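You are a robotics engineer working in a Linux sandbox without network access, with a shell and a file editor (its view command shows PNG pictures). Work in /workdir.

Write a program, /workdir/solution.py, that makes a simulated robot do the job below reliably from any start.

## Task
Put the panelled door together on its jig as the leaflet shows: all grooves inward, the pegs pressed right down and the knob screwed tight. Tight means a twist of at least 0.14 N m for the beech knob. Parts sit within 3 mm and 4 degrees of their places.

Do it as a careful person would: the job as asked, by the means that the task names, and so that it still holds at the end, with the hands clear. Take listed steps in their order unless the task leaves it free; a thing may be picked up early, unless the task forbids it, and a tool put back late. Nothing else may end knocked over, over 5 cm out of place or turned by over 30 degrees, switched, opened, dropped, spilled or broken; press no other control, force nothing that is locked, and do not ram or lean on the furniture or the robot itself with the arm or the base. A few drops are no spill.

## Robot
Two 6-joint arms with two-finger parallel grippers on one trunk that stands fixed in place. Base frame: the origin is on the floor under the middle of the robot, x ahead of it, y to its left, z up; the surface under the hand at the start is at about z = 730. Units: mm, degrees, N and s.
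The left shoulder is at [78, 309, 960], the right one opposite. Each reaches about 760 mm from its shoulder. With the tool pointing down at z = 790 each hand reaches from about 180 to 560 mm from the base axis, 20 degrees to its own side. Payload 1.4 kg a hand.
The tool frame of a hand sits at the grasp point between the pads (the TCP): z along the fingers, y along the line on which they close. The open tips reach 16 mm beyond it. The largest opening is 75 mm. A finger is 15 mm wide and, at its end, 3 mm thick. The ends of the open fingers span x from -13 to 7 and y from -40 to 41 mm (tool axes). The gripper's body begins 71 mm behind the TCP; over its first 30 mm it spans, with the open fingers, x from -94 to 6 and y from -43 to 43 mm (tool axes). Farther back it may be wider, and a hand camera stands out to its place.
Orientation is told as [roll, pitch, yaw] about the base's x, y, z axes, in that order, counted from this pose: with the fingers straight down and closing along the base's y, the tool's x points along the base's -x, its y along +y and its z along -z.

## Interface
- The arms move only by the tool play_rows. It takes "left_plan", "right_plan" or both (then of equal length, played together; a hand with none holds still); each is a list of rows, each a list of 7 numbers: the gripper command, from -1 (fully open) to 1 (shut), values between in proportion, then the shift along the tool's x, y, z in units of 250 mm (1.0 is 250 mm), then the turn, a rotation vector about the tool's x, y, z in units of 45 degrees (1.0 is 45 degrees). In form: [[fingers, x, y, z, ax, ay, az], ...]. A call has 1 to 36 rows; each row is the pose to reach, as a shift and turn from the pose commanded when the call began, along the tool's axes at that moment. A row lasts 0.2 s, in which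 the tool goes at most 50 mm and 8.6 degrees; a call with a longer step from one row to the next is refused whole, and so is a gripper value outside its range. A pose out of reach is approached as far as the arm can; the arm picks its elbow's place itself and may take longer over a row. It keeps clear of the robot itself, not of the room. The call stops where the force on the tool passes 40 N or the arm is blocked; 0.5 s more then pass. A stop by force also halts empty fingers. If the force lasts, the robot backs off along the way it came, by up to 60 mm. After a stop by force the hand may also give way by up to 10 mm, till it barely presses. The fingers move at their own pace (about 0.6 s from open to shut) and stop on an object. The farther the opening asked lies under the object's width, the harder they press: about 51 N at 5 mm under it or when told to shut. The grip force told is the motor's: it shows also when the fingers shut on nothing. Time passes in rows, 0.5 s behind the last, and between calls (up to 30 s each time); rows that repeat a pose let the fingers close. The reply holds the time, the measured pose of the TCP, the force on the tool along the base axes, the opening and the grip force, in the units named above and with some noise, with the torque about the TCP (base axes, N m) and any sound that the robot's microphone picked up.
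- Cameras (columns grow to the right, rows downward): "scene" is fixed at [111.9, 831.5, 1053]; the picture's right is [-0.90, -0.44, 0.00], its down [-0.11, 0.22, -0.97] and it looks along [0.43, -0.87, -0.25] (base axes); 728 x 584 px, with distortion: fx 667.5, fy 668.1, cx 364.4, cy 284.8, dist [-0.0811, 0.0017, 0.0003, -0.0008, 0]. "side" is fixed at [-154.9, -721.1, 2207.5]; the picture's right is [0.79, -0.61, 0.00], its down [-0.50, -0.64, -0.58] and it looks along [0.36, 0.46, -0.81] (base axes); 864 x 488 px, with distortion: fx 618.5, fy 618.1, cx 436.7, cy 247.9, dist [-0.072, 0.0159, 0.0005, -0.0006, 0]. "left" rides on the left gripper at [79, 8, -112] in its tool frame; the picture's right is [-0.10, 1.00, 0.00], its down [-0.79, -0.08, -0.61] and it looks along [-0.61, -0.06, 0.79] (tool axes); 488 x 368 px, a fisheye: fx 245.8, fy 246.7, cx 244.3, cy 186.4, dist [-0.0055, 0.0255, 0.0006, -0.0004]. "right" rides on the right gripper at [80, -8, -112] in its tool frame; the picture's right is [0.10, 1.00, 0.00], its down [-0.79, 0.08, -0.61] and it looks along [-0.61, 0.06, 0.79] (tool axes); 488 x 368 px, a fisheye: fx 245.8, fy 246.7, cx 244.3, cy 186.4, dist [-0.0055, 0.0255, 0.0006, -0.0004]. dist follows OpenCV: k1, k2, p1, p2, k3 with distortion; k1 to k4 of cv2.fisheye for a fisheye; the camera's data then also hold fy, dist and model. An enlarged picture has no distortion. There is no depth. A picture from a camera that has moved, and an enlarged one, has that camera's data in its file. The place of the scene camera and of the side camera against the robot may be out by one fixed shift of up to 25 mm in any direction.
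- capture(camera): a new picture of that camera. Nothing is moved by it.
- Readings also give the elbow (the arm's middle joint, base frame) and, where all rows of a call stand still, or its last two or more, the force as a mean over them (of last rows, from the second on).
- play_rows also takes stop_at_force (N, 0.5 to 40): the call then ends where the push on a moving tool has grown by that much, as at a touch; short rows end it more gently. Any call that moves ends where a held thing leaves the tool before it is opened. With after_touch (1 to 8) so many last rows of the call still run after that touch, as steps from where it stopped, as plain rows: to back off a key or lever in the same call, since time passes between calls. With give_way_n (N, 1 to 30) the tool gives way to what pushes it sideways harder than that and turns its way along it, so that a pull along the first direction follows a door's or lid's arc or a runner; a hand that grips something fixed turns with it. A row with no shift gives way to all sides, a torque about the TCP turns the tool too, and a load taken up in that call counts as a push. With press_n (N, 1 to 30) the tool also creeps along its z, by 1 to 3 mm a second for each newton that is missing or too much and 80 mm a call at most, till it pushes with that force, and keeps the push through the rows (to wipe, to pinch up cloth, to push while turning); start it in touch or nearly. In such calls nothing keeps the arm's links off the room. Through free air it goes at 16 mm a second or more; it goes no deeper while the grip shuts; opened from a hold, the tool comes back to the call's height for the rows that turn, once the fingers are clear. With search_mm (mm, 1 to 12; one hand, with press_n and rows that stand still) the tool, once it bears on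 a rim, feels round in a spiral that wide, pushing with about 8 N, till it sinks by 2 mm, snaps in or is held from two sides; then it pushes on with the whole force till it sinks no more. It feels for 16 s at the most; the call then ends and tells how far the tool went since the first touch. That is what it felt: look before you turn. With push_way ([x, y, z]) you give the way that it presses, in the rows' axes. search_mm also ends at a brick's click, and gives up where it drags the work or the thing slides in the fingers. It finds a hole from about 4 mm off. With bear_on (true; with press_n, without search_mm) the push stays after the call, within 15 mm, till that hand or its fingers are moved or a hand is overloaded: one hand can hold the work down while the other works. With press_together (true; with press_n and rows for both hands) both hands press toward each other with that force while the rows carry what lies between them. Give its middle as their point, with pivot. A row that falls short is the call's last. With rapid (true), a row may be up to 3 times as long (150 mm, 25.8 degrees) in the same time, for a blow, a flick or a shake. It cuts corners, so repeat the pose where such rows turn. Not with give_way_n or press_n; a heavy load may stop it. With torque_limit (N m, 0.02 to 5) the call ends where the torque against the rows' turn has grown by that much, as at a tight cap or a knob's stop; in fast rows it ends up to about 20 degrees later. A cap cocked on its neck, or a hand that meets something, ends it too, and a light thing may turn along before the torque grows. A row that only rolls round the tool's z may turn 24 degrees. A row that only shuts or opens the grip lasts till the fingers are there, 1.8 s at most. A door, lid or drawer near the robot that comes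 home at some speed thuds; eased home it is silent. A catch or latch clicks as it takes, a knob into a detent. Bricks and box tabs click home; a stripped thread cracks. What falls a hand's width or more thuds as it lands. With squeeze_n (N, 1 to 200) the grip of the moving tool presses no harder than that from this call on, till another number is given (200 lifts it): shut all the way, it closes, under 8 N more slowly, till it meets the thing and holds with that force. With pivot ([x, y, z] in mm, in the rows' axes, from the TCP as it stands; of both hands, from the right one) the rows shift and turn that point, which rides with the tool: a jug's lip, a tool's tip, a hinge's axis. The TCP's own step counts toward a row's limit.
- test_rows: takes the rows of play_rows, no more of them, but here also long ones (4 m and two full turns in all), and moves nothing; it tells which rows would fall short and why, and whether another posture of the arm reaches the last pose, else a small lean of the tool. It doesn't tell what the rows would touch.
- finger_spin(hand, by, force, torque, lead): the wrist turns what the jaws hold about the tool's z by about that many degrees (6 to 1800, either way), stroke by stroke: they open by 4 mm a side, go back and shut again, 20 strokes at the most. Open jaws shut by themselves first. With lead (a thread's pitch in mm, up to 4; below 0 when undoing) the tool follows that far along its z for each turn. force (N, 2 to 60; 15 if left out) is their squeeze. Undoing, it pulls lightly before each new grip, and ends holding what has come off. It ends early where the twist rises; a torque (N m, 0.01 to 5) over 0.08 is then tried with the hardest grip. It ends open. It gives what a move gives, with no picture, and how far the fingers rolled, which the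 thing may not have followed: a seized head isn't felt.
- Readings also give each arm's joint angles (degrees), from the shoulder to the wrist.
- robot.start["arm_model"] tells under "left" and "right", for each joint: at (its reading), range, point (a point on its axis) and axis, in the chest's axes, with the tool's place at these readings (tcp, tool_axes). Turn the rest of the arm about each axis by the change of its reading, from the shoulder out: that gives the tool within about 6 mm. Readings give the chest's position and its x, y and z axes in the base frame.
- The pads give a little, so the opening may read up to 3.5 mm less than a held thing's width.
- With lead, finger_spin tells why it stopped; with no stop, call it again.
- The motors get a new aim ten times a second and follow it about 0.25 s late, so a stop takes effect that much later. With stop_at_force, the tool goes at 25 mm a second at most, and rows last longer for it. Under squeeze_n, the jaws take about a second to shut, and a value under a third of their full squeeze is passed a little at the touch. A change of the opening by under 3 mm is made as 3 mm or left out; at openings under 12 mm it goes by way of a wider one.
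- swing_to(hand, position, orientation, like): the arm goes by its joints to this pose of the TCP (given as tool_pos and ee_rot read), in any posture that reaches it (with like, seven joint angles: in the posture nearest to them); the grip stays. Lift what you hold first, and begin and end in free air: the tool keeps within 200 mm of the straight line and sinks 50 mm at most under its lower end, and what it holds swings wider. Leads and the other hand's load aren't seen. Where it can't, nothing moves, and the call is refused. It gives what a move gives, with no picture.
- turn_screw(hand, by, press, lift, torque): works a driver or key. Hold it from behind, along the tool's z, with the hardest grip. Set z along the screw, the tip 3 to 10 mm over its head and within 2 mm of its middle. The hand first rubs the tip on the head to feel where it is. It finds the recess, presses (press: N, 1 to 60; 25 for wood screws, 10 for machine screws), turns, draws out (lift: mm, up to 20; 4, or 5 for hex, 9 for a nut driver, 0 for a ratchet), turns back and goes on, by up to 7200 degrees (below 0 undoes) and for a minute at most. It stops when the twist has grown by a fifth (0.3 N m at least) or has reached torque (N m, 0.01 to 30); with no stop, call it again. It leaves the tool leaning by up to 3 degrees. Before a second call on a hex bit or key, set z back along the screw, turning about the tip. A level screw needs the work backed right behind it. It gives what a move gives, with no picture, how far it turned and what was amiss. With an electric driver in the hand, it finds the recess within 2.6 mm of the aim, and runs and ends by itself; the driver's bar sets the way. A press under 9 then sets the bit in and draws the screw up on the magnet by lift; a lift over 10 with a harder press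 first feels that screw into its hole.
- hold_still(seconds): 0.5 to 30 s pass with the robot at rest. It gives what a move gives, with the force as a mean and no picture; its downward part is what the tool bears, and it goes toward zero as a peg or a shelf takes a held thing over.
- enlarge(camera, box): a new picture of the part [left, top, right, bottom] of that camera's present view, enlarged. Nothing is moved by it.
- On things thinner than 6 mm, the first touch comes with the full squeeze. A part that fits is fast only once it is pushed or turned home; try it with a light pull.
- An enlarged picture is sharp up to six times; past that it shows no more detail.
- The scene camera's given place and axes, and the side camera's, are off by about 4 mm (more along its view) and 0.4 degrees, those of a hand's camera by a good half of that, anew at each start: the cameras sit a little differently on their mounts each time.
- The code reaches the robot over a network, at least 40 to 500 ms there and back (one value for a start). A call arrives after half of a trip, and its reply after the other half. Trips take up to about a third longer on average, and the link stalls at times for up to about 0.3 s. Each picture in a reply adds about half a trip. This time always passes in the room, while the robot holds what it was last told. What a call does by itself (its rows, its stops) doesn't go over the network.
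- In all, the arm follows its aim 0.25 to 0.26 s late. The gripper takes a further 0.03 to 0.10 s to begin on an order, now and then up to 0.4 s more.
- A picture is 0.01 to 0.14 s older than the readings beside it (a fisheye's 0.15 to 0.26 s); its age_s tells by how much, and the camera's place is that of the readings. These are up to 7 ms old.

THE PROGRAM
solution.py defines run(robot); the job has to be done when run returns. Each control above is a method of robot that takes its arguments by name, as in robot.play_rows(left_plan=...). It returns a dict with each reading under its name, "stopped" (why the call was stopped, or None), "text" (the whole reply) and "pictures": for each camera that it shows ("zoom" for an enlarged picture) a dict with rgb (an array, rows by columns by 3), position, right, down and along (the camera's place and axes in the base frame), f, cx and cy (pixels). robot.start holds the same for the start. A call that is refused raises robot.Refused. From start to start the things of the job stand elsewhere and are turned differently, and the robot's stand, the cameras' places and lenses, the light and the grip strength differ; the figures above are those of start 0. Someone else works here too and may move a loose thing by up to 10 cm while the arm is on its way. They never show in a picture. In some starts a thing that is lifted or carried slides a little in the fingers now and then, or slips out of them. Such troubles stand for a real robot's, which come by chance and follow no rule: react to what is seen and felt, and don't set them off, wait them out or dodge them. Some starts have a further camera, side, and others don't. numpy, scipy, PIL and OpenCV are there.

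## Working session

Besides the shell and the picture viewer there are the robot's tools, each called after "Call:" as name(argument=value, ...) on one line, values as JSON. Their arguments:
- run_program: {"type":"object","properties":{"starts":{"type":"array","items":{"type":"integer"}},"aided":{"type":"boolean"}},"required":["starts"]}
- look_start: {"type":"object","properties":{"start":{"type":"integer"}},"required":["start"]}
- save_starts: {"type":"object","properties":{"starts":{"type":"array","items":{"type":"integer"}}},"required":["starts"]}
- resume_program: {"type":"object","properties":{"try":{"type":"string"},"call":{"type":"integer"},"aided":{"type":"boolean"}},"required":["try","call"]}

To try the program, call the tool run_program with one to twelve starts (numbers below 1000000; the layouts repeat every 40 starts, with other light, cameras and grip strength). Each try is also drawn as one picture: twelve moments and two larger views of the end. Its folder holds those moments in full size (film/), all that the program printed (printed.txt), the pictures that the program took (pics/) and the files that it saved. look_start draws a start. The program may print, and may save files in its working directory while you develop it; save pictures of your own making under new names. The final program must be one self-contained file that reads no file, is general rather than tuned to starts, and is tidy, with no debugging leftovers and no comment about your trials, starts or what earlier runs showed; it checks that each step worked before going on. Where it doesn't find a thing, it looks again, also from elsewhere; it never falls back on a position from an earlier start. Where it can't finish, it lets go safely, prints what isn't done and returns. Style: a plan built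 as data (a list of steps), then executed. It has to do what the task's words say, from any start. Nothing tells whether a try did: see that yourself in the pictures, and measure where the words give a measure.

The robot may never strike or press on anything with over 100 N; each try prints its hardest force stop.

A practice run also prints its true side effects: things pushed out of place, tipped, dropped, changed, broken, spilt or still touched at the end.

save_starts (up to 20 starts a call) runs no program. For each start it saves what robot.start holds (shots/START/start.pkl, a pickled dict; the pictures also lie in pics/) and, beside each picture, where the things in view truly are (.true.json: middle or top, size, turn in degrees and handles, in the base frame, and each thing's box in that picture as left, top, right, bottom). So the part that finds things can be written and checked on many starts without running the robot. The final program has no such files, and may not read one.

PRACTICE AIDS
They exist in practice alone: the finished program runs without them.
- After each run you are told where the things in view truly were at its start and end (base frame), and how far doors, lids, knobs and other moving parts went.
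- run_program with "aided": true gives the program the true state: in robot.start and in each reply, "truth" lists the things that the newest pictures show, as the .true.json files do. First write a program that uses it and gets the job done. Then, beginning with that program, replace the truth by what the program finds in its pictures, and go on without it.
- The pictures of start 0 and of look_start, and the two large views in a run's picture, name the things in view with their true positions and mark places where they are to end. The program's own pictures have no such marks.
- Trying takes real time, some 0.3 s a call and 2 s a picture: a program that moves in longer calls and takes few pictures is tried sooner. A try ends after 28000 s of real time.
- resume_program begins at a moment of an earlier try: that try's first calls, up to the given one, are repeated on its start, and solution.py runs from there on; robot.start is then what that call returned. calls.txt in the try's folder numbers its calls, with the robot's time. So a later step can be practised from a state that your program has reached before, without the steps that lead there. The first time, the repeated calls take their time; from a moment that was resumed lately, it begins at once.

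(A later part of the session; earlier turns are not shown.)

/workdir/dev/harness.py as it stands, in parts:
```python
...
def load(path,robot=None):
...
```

```bash
cd /workdir; cat /tmp/kn.py; OMP_NUM_THREADS=1 python3 /tmp/kn.py 045 | cut -c1-260 | tail -60; ls runs | tail -14
```

```text
import pickle,sys,glob,numpy as np
for f in sorted(glob.glob(f'/workdir/runs/{sys.argv[1]}*/log.pkl')):
    L=pickle.load(open(f,'rb'));out=[];tot=0
    for i,(n,k,kw,r) in enumerate(L):
        if 'torque_limit' in kw:
            a='left' if 'left_plan' in kw else 'right';j=i-1
            while 'squeeze_n' not in L[j][2]: j-=1
            r0=L[j][3];d=(r0[a+'_ee_rot'][2]-r[a+'_ee_rot'][2]+20)%360-20;tot+=d
            w=np.linalg.norm(np.subtract(r0[a+'_tool_pos'],r[a+'_tool_pos'])[:2])
            out.append(f"{L[j][2]['squeeze_n']}:{tot:.0f}/{r[a+'_moment'][2]:.2f}/{w:.0f}{'S' if r['stopped'] else ''}");last=r['stopped']
    if len(out)>5: print(f.split('/')[3],len(out),sum(o.endswith('S') for o in out),' '.join(out[-4:]),str(last)[:90] if len(sys.argv)>2 else '')
045_start163 16 2 15:1946/0.05/3 15:2096/-0.04/4 15:2154/-0.07/1S 28:2164/-0.01/2S 
045_start167 16 2 15:1947/0.00/3 15:2097/0.03/2 15:2148/-0.12/1S 28:2149/-0.05/1S 
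045_start171 16 2 15:1948/0.03/4 15:2097/-0.01/3 15:2152/-0.04/2S 28:2172/-0.05/2S 
045_start173 19 2 15:1920/0.00/6 15:2040/0.00/4 15:2156/-0.14/3S 28:2168/-0.12/2S 
045_start179 16 2 15:1952/0.06/8 15:2102/0.02/10 15:2153/-0.11/3S 28:2156/-0.08/1S 
045_start181 16 2 15:1946/-0.02/6 15:2096/0.01/6 15:2152/-0.09/3S 28:2165/-0.05/0S 
045_start202 16 2 15:1946/0.01/9 15:2095/0.01/7 15:2148/-0.14/2S 28:2153/-0.14/1S 
045_start206 19 2 15:1917/-0.01/2 15:2036/0.04/2 15:2149/-0.06/3S 28:2173/-0.07/2S 
045_start218 16 2 15:1946/0.06/1 15:2095/0.03/2 15:2148/-0.10/1S 28:2162/-0.06/1S 
044_start181
044_start184
045_start163
045_start167
045_start171
045_start173
045_start179
045_start180
045_start181
045_start184
045_start202
045_start206
045_start213
045_start218
```

```bash
cd /workdir; ls runs/045_start167 | grep -v -e '^look_' -e '^snap_'; cat runs/045_start167/printed.txt | tail -5; cat /tmp/lg2.py; OMP_NUM_THREADS=1 python3 - <<'E'
import pickle,numpy as np
L=pickle.load(open('/workdir/runs/045_start167/log.pkl','rb'))
idx=[i for i,l in enumerate(L) if 'torque_limit' in l[2]]
for i in range(idx[-2]-1,idx[-1]+3):
    n,k,kw,r=L[i]
    if k!='play_rows': print(n,k);continue
    a='left' if 'left_plan' in kw else 'right'
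    print(n,len(kw[a+'_plan']),{x:y for x,y in kw.items() if 'plan' not in x},r[a+'_tool_pos'],r[a+'_ee_rot'],r[a+'_moment'],r[a+'_ft_force'],r[a+'_finger_gap'],str(r['stopped'])[:200])
print(L[idx[-1]][3]['text'])
E
```

```text
calls.txt
film
film.png
log.pkl
pics
printed.txt
solution.py
trace.txt
real 2477 s 0@0 1@9 2@21 3@66 4@92 5@134 6@196 7@242 8@286 9@330 10@367 11@414 12@501 13@538 14@600 15@633 16@669 17@690 18@778 19@805
import pickle,sys
for n,k,kw,r in pickle.load(open(f'/workdir/runs/{sys.argv[1]}/log.pkl','rb')):
    if int(sys.argv[2])<=n<=int(sys.argv[3]) and 'time' in r and k not in('capture','enlarge'):
        a=kw.get('hand') or ('left' if 'left_plan' in kw else 'right')
        print(n,k[:5],a[0],len(kw.get(a+'_plan',[])),r[a+'_tool_pos'],r[a+'_ee_rot'],r[a+'_ft_force'],r[a+'_moment'],r[a+'_finger_gap'],r[a+'_gripper_force'],kw.get('squeeze_n',''),r.get('heard',''),(r.get('stopped') or '')[:22])
767 2 {'squeeze_n': 15} [391.0, 28.4, 798.5] [-0.9, 0.2, 29.9] [0.01, -0.02, -0.05] [0.9, -1.0, -0.3] 28.7 None
768 22 {'torque_limit': 0.08} [389.7, 27.8, 798.2] [-0.8, -0.3, -21.2] [-0.02, 0.04, -0.12] [1.1, 0.0, 0.1] 28.7 stopped in row 9 (left hand): the torque grew by the amount asked; the commanded pose is now the measured one
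769 2 {} [389.7, 27.9, 798.2] [-1.0, -0.3, -21.2] [0.0, -0.01, -0.01] [0.7, -0.6, -1.1] 49.8 None
770 swing_to
771 10 {} [390.2, 28.0, 797.2] [-0.3, -0.9, -74.9] [0.0, -0.03, 0.0] [-0.2, -0.4, -0.4] 49.8 None
772 capture
773 12 {} [389.0, 26.0, 800.5] [-0.1, -1.3, -75.3] [0.01, -0.01, 0.01] [-1.1, 0.0, -0.2] 49.8 None
774 2 {'squeeze_n': 28} [389.5, 25.4, 800.7] [0.1, -1.5, -75.3] [-0.01, 0.06, -0.02] [0.8, -1.4, -0.2] 29.1 None
775 17 {'torque_limit': 0.2} [389.5, 26.7, 800.6] [0.2, -1.6, -77.0] [0.02, -0.03, -0.05] [-0.7, 0.1, 0.6] 29.1 stopped in row 3 (left hand): the torque grew by the amount asked; the commanded pose is now the measured one
776 2 {} [391.3, 25.4, 802.5] [0.3, -1.8, -77.0] [-0.01, -0.02, 0.01] [-1.1, 0.4, -0.4] 50.0 None
777 swing_to
time: 1810.9
left_tool_pos: [389.5, 26.7, 800.6]
left_ee_rot: [0.2, -1.6, -77.0]
left_ft_force: [-0.7, 0.1, 0.6]
left_moment: [0.02, -0.03, -0.05]
left_finger_gap: 29.1
left_gripper_force: 25.6
left_joint angles: [42.7, 49.8, 0.0, 74.5, 54.3, 89.2, -34.3]
left_elbow: [223.1, 150.2, 1129.9]
right_tool_pos: [275.2, -419.5, 999.7]
right_ee_rot: [0.5, 0.9, 1.9]
right_ft_force: [-0.2, 0.2, -0.2]
right_moment: [0.01, 0.0, 0.02]
right_finger_gap: 50.5
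right_gripper_force: 0.1
right_joint angles: [-24.5, 3.8, 0.0, 96.4, 80.9, 89.9, -26.4]
right_elbow: [93.9, -316.0, 1223.0]
left joints allow a turn about the tool's z of: [80.0, -160.0]
chest position: [0.1, 0.1, 960.1]
chest axes: [[1.0, 0.0, 0.0], [0.0, 1.0, 0.0], [0.0, 0.0, 1.0]]
stopped in row 3 (left hand): the torque grew by the amount asked; the commanded pose is now the measured one
```

```bash
cd /workdir; OMP_NUM_THREADS=1 python3 - <<'E'
import pickle,numpy as np,glob
for f in sorted(glob.glob('/workdir/runs/0[34]*/log.pkl')):
    if '045_' in f: continue
    try: L=pickle.load(open(f,'rb'))
    except Exception as e: continue
    out=[]
    for i,(n,k,kw,r) in enumerate(L[:-1]):
        if k=='play_rows' and kw.get('squeeze_n',0) not in (0,200,6):
            a='left' if 'left_plan' in kw else 'right'
            if not 26<r[a+'_finger_gap']<31: continue
            n2,k2,kw2,r2=L[i+1]
            if k2!='play_rows' or a+'_plan' not in kw2: continue
            d=(r[a+'_ee_rot'][2]-r2[a+'_ee_rot'][2]+20)%360-20
            w=np.linalg.norm(np.subtract(r[a+'_tool_pos'],r2[a+'_tool_pos'])[:2])
            if d>5 or r2['stopped']: out.append(f"{kw['squeeze_n']}({r[a+'_gripper_force']:.0f}):{d:.0f}/{r2[a+'_moment'][2]:.2f}/{w:.0f}{'S' if r2['stopped'] else ''}")
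    if len(out)>2: print(f.split('/')[3],len(out),' '.join(out[-5:]))
E
```

```text
036_start8 24 12(14):119/0.07/3 12(14):119/0.13/2 12(13):119/0.06/3 12(14):119/0.07/3 12(13):119/0.07/3
037_start8 17 15(13):150/0.04/4 15(14):150/0.04/4 15(12):150/0.05/3 15(13):149/0.12/4 30(31):38/0.33/9
038_start42 22 15(12):149/0.10/8 25(25):39/-0.01/30S 15(12):149/0.06/8 15(11):149/0.08/8 25(26):39/0.03/26S
040_start43 21 25(23):27/0.38/4 15(14):149/0.17/3 25(22):27/0.42/5 15(14):148/0.16/4 25(24):27/0.36/6
041_start125 21 15(15):120/-0.01/2 15(14):120/0.06/2 15(14):118/0.22/2 23(22):28/0.14/6 30(28):28/0.27/3
041_start49 17 15(12):150/0.02/6 15(15):150/0.01/3 15(14):149/0.15/3 23(22):29/0.17/5 30(28):26/0.46/4
041_start52 16 15(12):150/0.01/2 15(13):150/0.03/2 15(12):150/0.02/2 15(11):149/0.19/2 23(21):27/0.30/3
041_start60 18 15(13):150/0.01/9 15(15):149/0.17/9 23(22):29/0.11/7 30(28):29/0.18/6 37(35):29/0.22/5
041_start82 17 15(13):150/0.00/8 15(13):150/-0.02/7 15(12):149/0.14/8 23(21):28/0.17/4 30(31):28/0.21/3
044_start160 17 15(11):150/-0.02/4 15(11):150/0.00/4 15(14):149/0.18/4 23(21):29/0.11/5 30(27):28/0.29/4
044_start167 17 15(12):150/0.02/3 15(11):150/-0.03/3 15(12):151/0.01/20S 15(12):150/0.01/20S 15(14):97/-0.03/22S
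044_start170 17 30(27):30/-0.02/1 15(13):150/-0.01/7 15(14):150/0.03/6 15(13):149/0.09/5 23(22):28/0.28/3
044_start174 19 15(11):150/0.02/2 15(15):149/0.09/2 23(23):29/0.15/6 30(29):29/0.07/6 37(35):28/0.26/5
044_start181 18 15(12):150/-0.02/5 15(13):149/0.07/5 23(19):30/0.00/8 15(11):150/0.01/21S 15(13):150/0.01/18S
```

```bash
cd /workdir; cat runs/045_start180/printed.txt | cut -c1-200; sed -n '/===== 5/,$p' runs/045_start180/trace.txt | cut -c1-190 | head -70; cat dev/src/2_shapes.py | sed -n 1,124p
```

```text
[49 180s]   !! play_rows stopped in row 5 (left hand): the held thing left the tool None
[50 182s] middle rail: the middle rail slipped out of the fingers. Trying again.
[108 332s]   !! play_rows stopped in row 4 (left hand): the held thing left the tool None
[109 334s] left end rail: the end rail slipped out of the fingers. Trying again.
[325 909s]   !! play_rows stopped in row 11 (right hand): the held thing left the tool None
[326 911s] second short panel: the short panel slipped out of the fingers. Trying again.
[345 973s]   !! play_rows stopped in row 10 (right hand): the held thing left the tool None
[346 975s] second short panel: the short panel slipped out of the fingers. Trying again.
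[366 1040s]   !! play_rows stopped in row 8 (right hand): the held thing left the tool None
[367 1042s] TROUBLE the short panel slipped out of the fingers
real 1381 s 0@0 1@0 2@13 3@39 4@81 5@143 6@190 7@236 8@274
[143 426s] ===== 5 first short panel
[143 426s] > pick short panel right off-9 tilt-16
[147 444s]  look r (-44.9 -244.0 46.6|15.7 0.0 89.9) corr [ 0.9 -1.4 -1. ] sp:68/0.99/0.9 F(-48.0 -232.3 0.0|0.0 0.0 90.1) [-0.5 -0.4  0.5] 75.0
[150 453s] < pick True
[151 453s]  look r (-47.8 -241.9 46.7|15.9 0.2 90.2) corr [-0.2  0.8 -0.5] sp:30/1.00/1.0 L(-47.8 -234.7 26.0|0.8 0.3 89.9) [ 0.8  0.5 -0.6] 55.0
[153 461s]  look r (-105.2 72.8 30.9|14.5 -0.5 90.5) corr [ 1.1 -2.5 -2.8] sp:36/1.00/1.0 L(-104.9 79.4 10.6|0.1 -0.5 89.7) [-0.5 -1.6 -0.8] 54.8
[155 465s]  look r (-106.3 77.0 21.0|14.5 -0.1 90.8) corr [ 0.2 -0.2 -0.6] er:55/0.60/0.0 sp:38/1.00/1.0 L(-106.1 83.6 0.9|1.2 -0.3 90.1) [ 0.  -0.5 -1.5] 55.0
[155 465s] > feed short panel right off-9 tilt-16
[159 474s]  look r (-100.2 75.2 20.2|13.1 -0.3 91.0) corr [-1.   0.6 -0.5] sp:28/0.93/0.7 L(-100.0 81.8 -0.1|1.5 -0.5 90.3) [-0.1  0.2  2. ] 55.6
[161 478s]  look r (-91.7 72.6 20.4|13.0 -0.5 90.5) corr [ 0.4 -0.2 -0.1] sp:32/1.00/1.0 L(-91.5 80.6 0.0|0.4 -0.4 89.8) [-0.5 -0.1  0.6] 55.6
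[163 482s]  look r (-83.7 75.6 20.5|13.3 -0.4 90.7) corr [-0.4  0.1  0.3] sp:26/1.00/1.0 L(-83.6 84.5 -0.1|0.1 -0.5 90.2) [-1.2 -0.1  2.7] 55.6
[165 487s]  look r (-63.9 71.9 21.0|13.3 -1.3 90.3) corr [-0.9  0.2  0.8] sp:19/1.00/1.0 L(-63.4 80.9 0.6|0.6 -1.3 89.7) [-0.4 -0.2  1.8] 55.6
[167 492s]  look r (-42.0 72.4 21.0|13.4 -1.4 90.4) corr [-0.3 -0.4  0.5] sp:10/1.00/1.0 L(-41.6 81.4 0.8|0.6 -1.5 89.8) [0.4 1.3 2.5] 55.6
[169 497s]  look r (-20.4 72.1 21.1|13.5 -1.7 90.3) corr [ 0.1 -0.1  0.2] sp:10/1.00/1.0 L(-19.8 81.1 1.1|0.5 -1.8 89.7) [-1.8 -1.8 -0.1] 55.6
[171 502s]  look r (0.6 72.3 21.0|13.0 -1.6 90.5) corr [-0.7 -0.3 -0. ] sp:15/1.00/1.0 L(1.1 80.5 1.0|-0.0 -1.6 89.9) [-0.5  0.  -0.5] 55.6
[173 507s]  look r (4.6 73.4 20.2|12.8 -0.0 90.5) corr [-1.2 -0.4  0.2] sp:11/1.00/1.0 L(4.5 81.3 0.4|-0.1 -0.1 90.2) [-2.2 -2.2 -0.3] 55.8
[175 511s]  look r (7.8 74.7 18.6|13.2 -0.2 90.4) corr [ 0.5 -0.1 -0.7] mr:67/0.88/0.1 sp:10/1.00/1.0 L(7.7 82.7 -0.8|0.3 -0.2 90.1) [-1.9 -2.2  1.5] 55.8
[175 511s] < feed True
[175 511s] > release short panel right off-9 tilt-16
[179 517s]  look r (7.1 73.9 44.9|13.1 0.1 90.4) corr [ 0.1 -2.4 -0.7] sp:32/1.00/1.0 F(6.9 82.3 0.0|0.0 0.0 90.1) [1.2 1.1 0.3] 64.8
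[179 517s] > push short panel at[ 6.9 82.3] by[20.1  0. ]
[184 536s]  look l (-30.0 80.6 43.1|-0.0 -0.0 -89.8) corr [ 0.5  0.9 -0.1] sp:29/1.00/1.0 F(6.6 82.3 0.0|0.0 0.0 90.3) [0.4 0.3 0.4] 0.0
[190 553s]  look l (-11.5 80.7 45.3|0.3 0.2 -90.3) corr [0.  0.3 0.1] hs:58/0.78/0.5 sp:13/1.00/1.0 F(26.9 82.3 0.0|0.0 0.0 90.4) [-0.6  0.4 -0.1] 0.0
[190 553s] < push True
[190 553s] DONE 5 first short panel (from 143) (26.9 82.3 0.0|0.0 0.0 90.4)
[190 553s] ===== 6 first long panel
[190 553s] > pick long panel right off0 tilt0
[194 570s]  look r (42.7 -282.5 48.8|0.2 -0.4 89.7) corr [0.  1.3 0.8] lp:94/1.00/1.0 p:17/0.47/0.0 p:20/0.55/0.7 p:22/0.59/0.6 p:22/0.55/0.6 F(41.1 -285.5 0.0|0.0 0.0 90.0) [ 0.7 -0.3 -0.1]
[198 583s] < pick True
[199 583s]  look r (41.0 -283.9 44.9|-0.1 0.4 90.0) corr [ 0.1  0.3 -0.2] lp:69/0.99/0.9 p:18/0.44/0.0 p:21/0.52/0.6 p:22/0.64/0.6 p:22/0.59/0.6 L(40.8 -284.8 25.3|0.3 0.4 89.9) [-0.1 -0.3 -
[201 590s]  look r (-104.6 -57.0 31.2|-0.4 -0.1 90.3) corr [ 0.7 -1.6 -0.4] lp:54/0.98/0.9 L(-104.7 -57.7 11.4|-0.3 -0.1 90.3) [-0.4 -1.1 -0.5] 55.2
[203 594s]  look r (-106.6 -52.3 21.5|0.4 0.1 90.1) corr [-0.8  0.5 -0.4] lp:63/0.95/0.8 L(-106.7 -52.6 1.6|0.3 0.1 90.1) [ 0.7  1.5 -0.3] 55.2
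[203 594s] > feed long panel right off0 tilt0
[207 603s]  look r (-100.7 -54.7 19.5|0.3 -0.1 90.1) corr [-0.2  0.2  0.1] lp:62/1.00/1.0 L(-100.7 -55.0 -0.1|0.0 -0.2 90.0) [-1.4 -0.2  0.3] 55.8
[209 607s]  look r (-93.3 -54.7 19.7|0.2 -0.3 90.0) corr [0.3 0.1 0. ] lp:59/0.98/0.9 L(-93.2 -55.1 0.1|-0.0 -0.4 89.9) [-0.1 -0.1  0.9] 55.8
[211 612s]  look r (-87.6 -56.5 19.5|-0.0 -0.3 90.0) corr [-0.3  0.2 -0.1] lp:65/1.00/1.0 L(-87.6 -56.9 0.1|0.0 -0.5 89.9) [-0.6 -1.5 -0.3] 55.8
[213 617s]  look r (-72.5 -56.7 19.4|0.1 -0.6 90.0) corr [-0.8  0.5  0.2] lp:47/1.00/1.0 L(-72.4 -56.8 0.5|0.4 -0.8 89.8) [-0.8 -0.6  0.9] 55.8
[215 622s]  look r (-56.8 -56.1 19.0|0.2 -0.7 89.8) corr [-0.5  0.   0. ] lp:43/0.98/0.9 L(-56.6 -56.2 0.5|0.6 -0.8 89.6) [ 0.  -0.3  1.4] 55.8
[217 627s]  look r (-39.6 -56.2 19.0|0.1 -1.0 89.8) corr [ 0.2  0.  -0.2] lp:36/1.00/1.0 L(-39.3 -56.4 0.6|0.6 -1.1 89.5) [-0.6 -0.6  0.5] 55.8
[219 632s]  look r (-22.8 -56.0 19.1|0.4 -1.1 90.0) corr [0.3 0.6 0.2] lp:38/0.97/0.9 L(-22.5 -56.0 0.9|0.5 -1.2 89.7) [-1.2 -1.2 -1.2] 55.8
[221 637s]  look r (-6.5 -56.6 18.9|0.5 -1.2 90.0) corr [ 0.  -0.3  0.4] lp:36/0.97/0.9 L(-6.1 -56.6 0.8|0.3 -1.3 89.7) [-0.7 -0.2  0.5] 55.8
[223 641s]  look r (5.5 -56.2 18.6|0.3 -0.5 90.1) corr [-0.2  0.5  0.3] lp:37/0.97/0.9 L(5.7 -56.3 0.6|0.3 -0.6 89.8) [-0.8  1.6  3.4] 55.8
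[223 641s] < feed True
[223 641s] > release long panel right off0 tilt0
[227 648s]  look r (4.8 -57.3 41.9|0.1 -0.4 90.1) corr [ 0.6 -0.5 -0.6] j:45/0.93/0.5 lp:60/1.00/1.0 F(5.5 -56.1 0.0|0.0 0.0 89.9) [-0.1  0.8 -0.4] 64.8
[227 648s] > push long panel at[  5.5 -56.1] by[21.5  0. ]
[230 653s]  look r (-32.2 -55.5 41.9|-0.3 0.2 89.8) corr [ 1.4 -0.9 -0.3] lp:50/1.00/1.0 F(5.6 -56.1 0.0|0.0 0.0 89.9) [-0.2 -0.2 -1.3] 0.0
[236 670s]  look r (-11.5 -53.0 44.6|-0.3 0.2 90.3) corr [ 0.7 -0.7 -0.3] hs:80/0.68/0.3 lp:22/1.00/1.0 F(27.0 -56.1 0.0|0.0 0.0 89.7) [0.8 0.7 0.1] 0.0
[236 670s] < push True
[236 670s] DONE 6 first long panel (from 190) (27.0 -56.1 0.0|0.0 0.0 89.7)
[236 670s] ===== 7 long muntin
[236 670s] > pick long muntin left off0 tilt0
[240 687s]  look l (-74.2 292.7 46.6|0.1 -0.4 90.1) corr [0.2 0.3 0.1] lm:106/0.96/0.9 F(-76.3 290.4 0.0|0.0 0.0 90.0) [ 0.9 -0.2  0.1] 49.8
[244 700s] < pick True
[245 700s]  look l (-73.4 291.7 49.0|0.1 -0.2 90.0) corr [0.2 0.2 0. ] lm:44/0.93/0.8 L(-73.6 290.2 29.8|-0.6 -0.2 89.7) [ 1.1  0.5 -0.1] 29.2
[248 712s]  look l (-92.2 -58.6 29.5|-0.8 -0.2 -89.6) corr [ 0.   0.6 -0.8] lm:49/0.98/0.9 L(-92.1 -57.4 10.6|-0.7 -0.2 -90.0) [ 1.  -1.4 -1. ] 29.2
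[250 716s]  look l (-93.1 -58.8 19.5|-0.2 -0.1 -90.0) corr [-0.6 -0.6 -0.3] lm:49/0.98/0.9 L(-93.0 -57.6 0.6|-0.2 -0.1 -90.3) [ 0.1 -0.3 -1.6] 29.2
[250 716s] > feed long muntin left off0 tilt0
[254 725s]  look l (-84.2 -59.0 18.7|-0.5 -0.8 -89.5) corr [-0.3 -0.3 -0.2] lm:47/0.94/0.9 L(-84.0 -57.9 -0.1|0.0 -0.9 -89.8) [ 0.1  1.  -0.3] 29.8
[256 730s]  look l (-75.1 -58.3 18.5|-0.6 -0.7 -89.7) corr [-0.5 -0.5  0.2] lm:44/1.00/1.0 L(-74.9 -57.2 -0.2|0.1 -0.7 -90.1) [-0.6 -0.5  0.9] 29.8
[258 734s]  look l (-58.2 -58.4 18.4|-0.7 -1.2 -89.6) corr [-0.8 -0.3 -0.4] lm:40/0.97/0.9 L(-57.9 -57.4 -0.3|0.1 -1.2 -90.0) [-0.2 -0.7  1. ] 29.8
[260 740s]  look l (-39.5 -57.3 18.4|-0.8 -1.7 -89.4) corr [-0.4 -0.4  0.1] lm:34/0.97/0.9 L(-39.1 -56.3 -0.3|0.2 -1.6 -89.7) [-1.6  0.5 -0.2] 29.8
[262 744s]  look l (-31.5 -57.2 18.9|-0.5 -0.7 -89.5) corr [0.3 0.1 0.7] lm:38/0.97/0.9 L(-31.3 -56.0 0.3|0.6 -0.6 -89.9) [-1.5  2.3  0.1] 29.8
[262 744s] < feed True
[262 744s] > release long muntin left off0 tilt0
[266 751s]  look l (-32.0 -56.5 43.8|-0.4 -0.6 -89.6) corr [ 0.7  0.8 -0.3] lm:83/0.99/1.0 F(-31.2 -56.4 0.0|0.0 0.0 -89.8) [-0.3  0.3 -0.3] 38.8
[266 751s] > push long muntin at[-31.2 -56.4] by[19.7  0. ]
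[269 756s]  look l (-56.8 -57.1 42.6|0.2 0.0 -89.9) corr [ 0.1  0.6 -0.3] lm:66/0.95/0.9 F(-31.1 -56.3 0.0|0.0 0.0 -89.7) [ 1.  -0.4 -0.2] 0.0
[274 770s]  look l (-39.3 -58.9 46.6|0.4 0.1 -90.1) corr [ 0.   0.4 -0.2] lm:33/0.91/0.9 F(-11.9 -56.4 0.0|0.0 0.0 -89.6) [-0.2  0.   0.5] 0.0
[274 770s] < push True

# ------------------------------------------------------------------ the parts and the gripper

DARK, SIDE, TOP, UNSURE = 0, 1, 2, -9    # how light a face looks


def ring(radius, z, count=16, x=0.0, y=0.0):
    a = np.arange(count) * 2 * math.pi / count
    return np.c_[x + radius * np.cos(a), y + radius * np.sin(a), np.full(count, float(z))]


class Shape:
    """A union of boxes (x0, x1, y0, y1, z0, z1, tone of the sides, tone of the top), long along x.

    Holes are (x, y, z, radius). A turned part also has a profile of (radius, z), maybe a waist's height, and a tone.
    """

    def __init__(self, boxes, holes=(), profile=(), waist=-1, tone=TOP, period=180, step=4.0):
        table = np.array(boxes, float)
        self.boxes, self.tones = table[:, :6].reshape(-1, 3, 2), table[:, 6:].astype(int)
        self.bounds = np.stack([self.boxes[:, :, 0].min(0), self.boxes[:, :, 1].max(0)], 1)
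        self.length, self.width, self.height = self.bounds[:, 1] - self.bounds[:, 0]
        self.holes, self.tone, self.period, self.round = holes, tone, 15 if profile else period, bool(profile)
        self.skin, self.waist = np.concatenate([ring(r, z, 48) for r, z in profile]) if profile else None, waist
        self.weight = 6e-6 * np.diff(self.boxes).prod(1).sum()
        self.edges, self.edge_ways = self.sample_edges(step)

    def contains(self, points):
        p = points[:, None, :]
        return ((p > self.boxes[:, :, 0]) & (p < self.boxes[:, :, 1])).all(2).any(1)

    def sample_edges(self, step):
        """Points on the outer edges of the union, with the direction of each edge."""
        points, ways = [], []
        for box, axis in itertools.product(self.boxes, range(3)):
            a, b = (axis + 1) % 3, (axis + 2) % 3
            count = max(1, int((box[axis, 1] - box[axis, 0]) / step))
            for i, j in itertools.product((0, 1), repeat=2):
                p = np.zeros((count, 3))
                p[:, axis] = np.linspace(*box[axis], 2 * count + 1)[1::2]
                p[:, a], p[:, b] = box[a, i], box[b, j]
                around = [0.1 * (s * np.eye(3)[a] + t * np.eye(3)[b]) for s in (-1, 1) for t in (-1, 1)]
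                p = p[sum(self.contains(p + d).astype(int) for d in around) == 1]
                points.append(p)
                ways.append(np.tile(np.eye(3)[axis], (len(p), 1)))
        return np.concatenate(points), np.concatenate(ways)


def block(x, y, z0, z1, side=SIDE, top=TOP):
    """A box; a single number for x or y is a half width."""
    x, y = ((-v, v) if np.isscalar(v) else sorted(v) for v in (x, y))
    return (*x, *y, z0, z1, side, top)


def grooved(length, width, core, top=19.7):
    return [block(length, width, 0, 6.4, top=UNSURE), block(length, core, 6.4, 13.5, UNSURE), block(length, width, 13.5, top)]


def stile(groove_side):
    boxes = grooved(160, 19, (12 * groove_side, -19 * groove_side), 20)
    boxes += [block((150.5 * end, 160 * end), 19, 6.4, 13.5) for end in (-1, 1)]
    if groove_side < 0:
        boxes.append(block((STUD - 3, STUD + 3), 3, 20, 32, UNSURE, UNSURE))
    return Shape(boxes, [(x, 3 * groove_side, 20, 5.2) for x in (-PEG_Y, PEG_Y)], period=360)


def muntin(length):
    return Shape(grooved(length, 14.85, 8.3, 19.5) + [block(length + 5, 8.3, 7.8, 12.35)], step=3)


def panel(length):
    return Shape([block(length - 6.2, 21.6, 0, 7.8, UNSURE), block(length, 27.73, 7.8, 12.4),
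                  block(length - 12, 16, 12.4, 18, TOP)])


def resting(shape, T, things):
    """The pose in which a shape comes to rest when it is let down at T on these things, given as (shape, pose)."""
    T = flat(T[0, 3], T[1, 3], yaw_of(T))
    sole = np.array([(x, y, box[2, 0]) for box in shape.boxes for x, y in itertools.product(
        *(np.linspace(low + 2, high - 2, 2 + int((high - low) / 7)) for low, high in box[:2]))])
    ground = np.full(len(sole), -20.0)
    for other, U in things:
        p = apply(inv(U) @ T, sole)[:, :2]
        over = ((p[:, None] > other.boxes[:, :2, 0]) & (p[:, None] < other.boxes[:, :2, 1])).all(2)
        ground = np.maximum(ground, np.where(over, other.boxes[:, 2, 1], -np.inf).max(1) + U[2, 3] + p @ U[2, :2])
    plane = np.c_[np.ones(len(sole)), sole[:, :2]]
    z, along, across = linprog((1, 0, 0), -plane, sole[:, 2] - ground, bounds=[(None, None), (-0.7, 0.7), (-0.7, 0.7)]).x
    return T @ pose((0, 0, z), np.degrees(np.arctan((across, -along, 0))))


STUD, PEG_Y, PEG_HOME, TENON_END, TENON_SPOT = 26.0, 138.0, 3.0, 89.7, 79.0
PEG_RACK = [(-128, -205 - 38 * i) for i in range(4)]
SHAPES = {
    "board": Shape([block(173, 400, -20, 0, TOP, DARK)], step=10),
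    "jig": Shape([block((89, 100), 174, 0, 11.8), block((55, 89), (160.7, 174), 0, 11.8),
                  block((55, 89), (-160.7, -174), 0, 11.8), block((-142, -114), (-333.3, -191), 0, 14.4)]),
    "pedestal": Shape([block((-70, 163), 432, 790, 853, UNSURE, UNSURE)], step=500),
    "hinge stile": stile(1),
    "knob stile": stile(-1),
    "end rail": Shape(grooved(61.85, 19.95, (-19.95, 13)) + [block(TENON_END, (-9.6, 13.6), 7.8, 12.35)],
                      [(x, 2, 12.35, 5.9) for x in (-78.1, 78.1)], period=360),
    "middle rail": Shape(grooved(61.85, 17.9, 11) + [block(TENON_END, 11.6, 7.8, 12.35)]),
    "long muntin": muntin(63.7),
    "short muntin": muntin(37.7),
    "long panel": panel(68.63),
    "short panel": panel(42.66),
    "peg": Shape([block(5, 5, 0, 34, UNSURE, UNSURE)], profile=[(3.85, 0), (5, 1.6), (5, 32.4), (3.85, 34)], tone=DARK),
    "knob": Shape([block(15, 15, 0, 30, UNSURE, UNSURE)], waist=7,
                  profile=[(10, 0), (10, 2.5), (9, 11.5), (13, 13.7), (15, 17), (15, 24), (13, 27.6), (8, 29.6), (1, 30)]),
}

# Cross-sections of a finger from its tip back: tool z, the span in tool x, the thickness.
FINGER = np.array([[16, -2, 7, 2.5], [8, -10, 7, 4.5], [0, -18, 7, 6], [-19, -35, 7, 10.5],
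                   [-35, -55, 7, 17], [-45, -90, 8, 25], [-52, -94, 8, 28], [-60, -94, 8, 28]])
TIP = 16.0
# The two outlines of an open finger that meet at its tip, as the hand's camera sees them.
FINGER_OUTLINES = [((-7, 37.3, 10), (-24, 37.9, -7)), ((7, 40, 13), (7, 43.1, -4))]


def finger_corners(gap, sign):
    """The four corners of each cross-section of one finger, in the tool frame."""
    return np.array([[(x, sign * (gap / 2 + y), z) for x in (back, front) for y in (0, thick)]
                     for z, back, front, thick in FINGER])
```

```bash
cd /workdir; sed -n '/===== 9/,$p' runs/045_start180/trace.txt | cut -c1-210; OMP_NUM_THREADS=1 python3 /tmp/lg2.py 045_start180 318 368 | cut -c1-150
```

```text
[315 874s] ===== 9 second short panel
[315 874s] > pick short panel right off0 tilt-8
[319 892s]  look r (-48.6 -348.3 47.3|8.2 -0.1 89.7) corr [-1.2  0.7 -0. ] ks:17/0.53/0.5 sp:68/0.85/0.2 k:52/0.87/0.5 F(-48.0 -349.1 0.0|0.0 0.0 90.0) [ 0.7  0.  -0.3] 75.0
[323 904s] < pick True
[324 904s]  look r (-49.0 -349.1 45.9|7.9 0.1 90.2) corr [-0.4  0.3 -0.1] sp:45/1.00/1.0 k:52/0.75/0.1 L(-49.1 -350.7 25.6|1.3 0.2 90.0) [ 0.5 -0.2 -1.4] 55.2
[325 909s]   !! play_rows stopped in row 11 (right hand): the held thing left the tool None
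[326 911s] second short panel: the short panel slipped out of the fingers. Trying again.
[331 925s]  look l (5.9 82.3 141.0|-0.1 -0.5 0.0) corr [-0.2  0.4  0.3] sp:0/0.00/0.0 F(-17.9 -293.9 0.0|0.0 0.0 90.1) [-0.2 -1.1 -0.6] 0.0
[334 939s]  look r (16.1 -81.1 134.5|0.4 -0.4 -0.3) corr [ 1.1 -0.1  0.3] lp:90/0.91/0.5 sp:0/0.00/0.0 F(-17.9 -293.9 0.0|0.0 0.0 90.1) [1.  0.6 0. ] 0.0
[336 946s]  look r (-25.9 -271.6 145.1|-0.2 0.3 90.2) corr [ 0.2  0.7 -0.4] sp:0/0.00/0.0 F(-17.9 -293.9 0.0|0.0 0.0 90.1) [-0.4  0.3 -0.2] 0.0
[336 946s] > pick short panel right off0 tilt-8
[339 955s]  look r (-3.1 -284.2 50.8|7.9 0.0 92.4) corr [-0.4  0.4  0.6] sp:68/1.00/1.0 p:17/0.76/1.0 F(-4.0 -285.6 0.0|0.0 0.0 92.0) [0.9 0.  0.1] 75.0
[343 968s] < pick True
[344 968s]  look r (-5.4 -285.3 45.1|8.0 0.6 92.0) corr [-0.1  0.1 -0.2] sp:45/0.98/0.9 p:18/0.67/0.0 p:19/0.68/0.8 p:19/0.74/0.9 L(-5.4 -288.1 24.8|1.0 0.5 91.9) [ 0.   0.3 -0.6] 55.2
[345 973s]   !! play_rows stopped in row 10 (right hand): the held thing left the tool None
[346 975s] second short panel: the short panel slipped out of the fingers. Trying again.
[351 989s]  look l (7.1 83.2 138.8|-0.1 -0.3 -0.1) corr [ 0.3  0.6 -0. ] lp:57/0.79/0.6 sp:0/0.00/0.0 F(7.9 -235.7 0.0|0.0 0.0 91.3) [0.  0.2 0.2] 0.0
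[354 1003s]  look r (16.4 -82.2 136.2|0.2 -0.3 -0.2) corr [1.3 0.1 0.7] sp:0/0.00/0.0 F(7.9 -235.7 0.0|0.0 0.0 91.3) [-1.4 -1.2 -0.5] 0.0
[356 1010s]  look r (-1.5 -213.5 143.9|-0.2 0.4 90.0) corr [ 0.   0.8 -0.2] sp:0/0.00/0.0 F(7.9 -235.7 0.0|0.0 0.0 91.3) [-0.1  0.4 -0.5] 0.0
[356 1010s] > pick short panel right off0 tilt-8
[359 1020s]  look r (15.2 -227.7 49.2|7.9 0.5 97.7) corr [ 0.1 -0.1  0.7] sp:68/1.00/1.0 p:18/0.44/0.6 p:22/0.64/0.6 p:22/0.55/0.6 p:17/0.65/0.7 F(13.5 -227.7 0.0|0.0 0.0 97.7) [ 0.4  0.5 -0.3] 74.8
[364 1036s] < pick True
[365 1036s]  look r (12.4 -227.9 45.5|7.9 1.3 97.7) corr [-0.1 -0.2 -0.3] sp:32/1.00/1.0 p:18/0.50/0.6 p:22/0.59/0.6 p:22/0.55/0.6 p:18/0.61/0.6 L(12.7 -230.1 26.8|0.8 0.4 97.5) [ 1.3 -0.2 -0.3] 55.2
[366 1040s]   !! play_rows stopped in row 8 (right hand): the held thing left the tool None
[367 1042s] TROUBLE the short panel slipped out of the fingers
[367 1042s] SNAP 
318 play_ r 23 [335.2, -293.7, 801.7] [-5.0, -8.5, 87.1] [0.7, 0.0, -0.3] [0.03, -0.02, -0.01] 75.0 0.0   
320 play_ r 16 [336.9, -293.9, 774.9] [-5.1, -8.4, 87.4] [1.5, 0.6, 0.5] [-0.01, 0.0, -0.04] 75.0 0.1   
321 play_ r 11 [335.5, -295.0, 775.1] [-5.0, -8.1, 87.6] [0.1, -0.5, 0.0] [0.03, 0.01, 0.01] 75.0 0.1   
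322 play_ r 2 [335.6, -295.2, 775.1] [-5.0, -8.1, 87.6] [-0.1, 0.1, 0.3] [-0.03, -0.02, 0.0] 55.2 35.0 40  
323 play_ r 7 [334.8, -294.5, 800.4] [-4.9, -8.1, 87.6] [0.5, -0.2, -1.4] [0.0, 0.04, -0.01] 55.2 34.9   
325 play_ r 32 [395.0, -170.6, 827.3] [-4.5, -8.5, 87.7] [-1.6, -0.6, 0.1] [0.05, 0.0, -0.02] 25.2 0.0   stopped in row 11 (rig
326 play_ r 5 [395.0, -171.0, 827.2] [-4.4, -8.5, 87.5] [0.2, 0.7, 0.4] [0.01, 0.02, 0.01] 0.0 5.4   
327 swing r 0 [395.1, -171.3, 827.5] [-4.4, -8.5, 87.5] [-0.3, 0.5, -0.5] [0.0, 0.01, -0.01] 0.0 5.3   
328 play_ r 24 [271.0, -430.9, 1002.0] [-3.2, -4.5, -3.3] [0.5, 0.4, -0.1] [0.0, 0.01, 0.0] 0.0 5.3   
329 swing l 0 [269.8, 416.3, 1000.7] [-0.3, 1.7, 5.7] [-0.2, 1.2, 0.1] [0.02, -0.01, 0.02] 0.0 46.1   
330 play_ l 23 [391.1, 138.0, 892.4] [0.5, 1.2, 5.3] [-0.2, -1.1, -0.6] [0.0, 0.01, -0.02] 0.0 46.0   
332 play_ l 23 [270.4, 415.3, 1001.1] [-0.4, 2.0, 5.5] [-0.6, -0.4, 1.0] [-0.02, 0.0, 0.0] 0.0 46.2   
333 play_ r 29 [395.6, -9.1, 889.0] [3.9, -4.6, -3.7] [1.0, 0.6, 0.0] [0.0, -0.05, 0.02] 0.0 5.2   
335 play_ r 24 [354.9, -209.5, 899.1] [-4.6, -2.0, 86.9] [-0.4, 0.3, -0.2] [0.0, 0.0, 0.01] 0.0 5.4   
337 play_ r 2 [355.4, -208.8, 899.5] [-4.7, -2.2, 86.9] [0.8, 0.0, -0.4] [0.01, 0.02, 0.01] 75.0 0.1   
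338 play_ r 11 [379.7, -224.5, 805.2] [-5.1, -9.2, 89.7] [0.9, 0.0, 0.1] [0.01, -0.02, -0.02] 75.0 0.0   
340 play_ r 16 [379.4, -227.2, 774.0] [-4.8, -9.1, 89.2] [0.6, -0.6, -1.0] [-0.03, -0.02, 0.03] 75.0 0.0   
341 play_ r 11 [379.1, -225.2, 775.0] [-4.8, -9.6, 89.4] [-0.4, 0.1, -0.3] [0.0, -0.03, 0.02] 75.0 0.0   
342 play_ r 2 [378.9, -225.4, 775.1] [-4.7, -9.6, 89.4] [-0.4, -0.5, -0.5] [0.02, -0.03, -0.02] 55.2 35.1 40  
343 play_ r 7 [377.4, -225.7, 799.6] [-4.4, -9.3, 89.4] [0.0, 0.3, -0.6] [0.01, -0.03, -0.03] 55.2 35.0   
345 play_ r 30 [400.9, -113.1, 817.4] [-4.3, -9.6, 88.8] [0.3, -0.3, -0.3] [0.04, 0.01, 0.05] 30.0 0.1   stopped in row 10 (rig
346 play_ r 5 [401.2, -113.4, 817.5] [-4.3, -9.7, 88.8] [0.5, 0.2, -0.2] [-0.02, 0.02, 0.01] 0.0 5.5   
347 swing r 0 [401.4, -113.7, 817.5] [-4.3, -9.7, 88.7] [0.0, 0.1, -1.2] [-0.01, 0.02, -0.01] 0.0 5.7   
348 play_ r 27 [271.4, -430.2, 1003.6] [-3.2, -5.0, -3.4] [-0.2, 0.6, 0.1] [-0.03, -0.01, -0.03] 0.0 5.7   
349 swing l 0 [270.6, 415.7, 1001.5] [-0.4, 1.9, 5.6] [-0.5, -0.9, 0.4] [0.02, -0.01, -0.05] 0.0 46.2   
350 play_ l 23 [391.9, 138.6, 890.4] [0.5, 1.4, 5.2] [0.0, 0.2, 0.2] [-0.04, -0.03, -0.01] 0.0 46.6   
352 play_ l 23 [270.8, 417.1, 1000.8] [-0.4, 2.0, 5.6] [0.3, -0.2, 0.0] [-0.03, 0.01, 0.05] 0.0 45.3   
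353 play_ r 29 [395.7, -10.6, 890.3] [3.7, -4.4, -3.6] [-1.4, -1.2, -0.5] [0.01, -0.01, -0.02] 0.0 5.6   
355 play_ r 24 [377.9, -148.5, 897.9] [-4.2, -2.7, 86.8] [-0.1, 0.4, -0.5] [0.02, 0.0, 0.05] 0.0 5.7   
357 play_ r 2 [378.1, -148.5, 898.3] [-4.2, -2.7, 86.8] [0.3, -0.2, 0.7] [-0.01, -0.01, 0.0] 74.8 0.0   
358 play_ r 11 [396.3, -164.0, 803.9] [-5.2, -9.7, 95.2] [0.4, 0.5, -0.3] [0.0, -0.01, 0.01] 74.8 0.1   
360 play_ r 16 [394.0, -165.3, 773.5] [-4.5, -9.6, 95.1] [-0.8, -1.2, 0.1] [-0.01, 0.02, -0.02] 74.8 0.0   
361 play_ r 11 [396.3, -162.7, 777.1] [-5.0, -9.9, 95.2] [0.0, 0.0, 0.0] [0.0, -0.02, -0.02] 74.8 0.1   
362 play_ r 11 [394.3, -164.0, 773.7] [-4.5, -9.9, 95.3] [-0.1, 0.0, 0.2] [-0.04, 0.01, 0.02] 74.8 0.1   
363 play_ r 2 [393.9, -164.0, 773.7] [-4.4, -9.8, 95.2] [-0.5, 0.7, 0.0] [-0.02, -0.02, 0.01] 55.2 34.5 40  
364 play_ r 7 [393.6, -164.0, 800.5] [-4.4, -9.8, 95.1] [1.3, -0.2, -0.3] [-0.03, 0.01, 0.0] 55.2 35.2   
366 play_ r 26 [396.7, -73.4, 815.4] [-4.2, -10.1, 93.2] [-1.0, -1.4, 0.3] [0.0, 0.03, 0.0] 32.0 0.2   stopped in row 8 (righ
367 play_ r 5 [397.1, -73.4, 815.9] [-4.3, -10.1, 93.2] [0.7, -0.4, -0.3] [-0.01, 0.02, 0.02] 0.2 0.0   
368 swing r 0 [397.2, -73.6, 815.8] [-4.3, -10.1, 93.1] [-0.4, -0.1, -0.1] [0.02, 0.02, 0.0] 0.2 0.0   
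```

```bash
cd /workdir; OMP_NUM_THREADS=1 python3 - <<'E'
import pickle,numpy as np,glob,re
seen=set()
for f in sorted(glob.glob('/workdir/runs/0[234]*/log.pkl')):
    try: L=pickle.load(open(f,'rb'))
    except Exception as e: continue
    out=[];hold={};ns=0
    for i,(n,k,kw,r) in enumerate(L):
        if k!='play_rows': continue
        a='left' if 'left_plan' in kw else 'right'
        g=r[a+'_finger_gap']
        if kw.get('squeeze_n') in (40,200) and kw[a+'_plan'][0][0]==1 and g>3: hold[a]=(r['time'],np.array(r[a+'_tool_pos']),g)
        elif a in hold and r['stopped'] and 'left the tool' in r['stopped']:
            t,p,g0=hold.pop(a);d=np.array(r[a+'_tool_pos'])-p
            out.append(f"[{g0:.0f}:{r['time']-t:.0f}s,{np.linalg.norm(d[:2]):.0f},{d[2]:.0f}]");ns+=1
        elif a in hold and kw[a+'_plan'][0][0]<1:
            t,p,g0=hold.pop(a);out.append(f"{g0:.0f}")
    if ns: print(f.split('/')[3],' '.join(out))
E
```

```text
040_start64 36 40 [40:2s,1,28]
041_start104 [36:7s,176,38]
041_start125 36 40 [40:2s,1,28] 40 [40:6s,109,16] 40 40 55 55 29 29 55 55 5 5 9 9 9 9 29
041_start50 36 40 40 40 55 [55:2s,1,25] 55 30 29 55 55 55
041_start56 36 40 40 40 40 55 55 29 29 55 55 [5:4s,10,42] 5 5
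044_start163 40 [40:6s,124,34] 40 36 40 40 55 [55:3s,0,25] 55 29 29
045_start179 40 40 36 40 40 55 55 [55:2s,0,26] [55:2s,1,24] 55 29 29 [55:8s,102,38] 55 55 5 5 5 8 8 8 8 8 29
045_start180 40 [36:6s,34,33] 36 40 [40:5s,7,34] 40 55 55 29 29 [55:7s,138,52] [55:7s,114,42] [55:6s,91,42]
045_start218 40 40 36 40 40 55 55 [55:6s,193,35] 55 29 30 55 55 5 9 8 8 8 28
```

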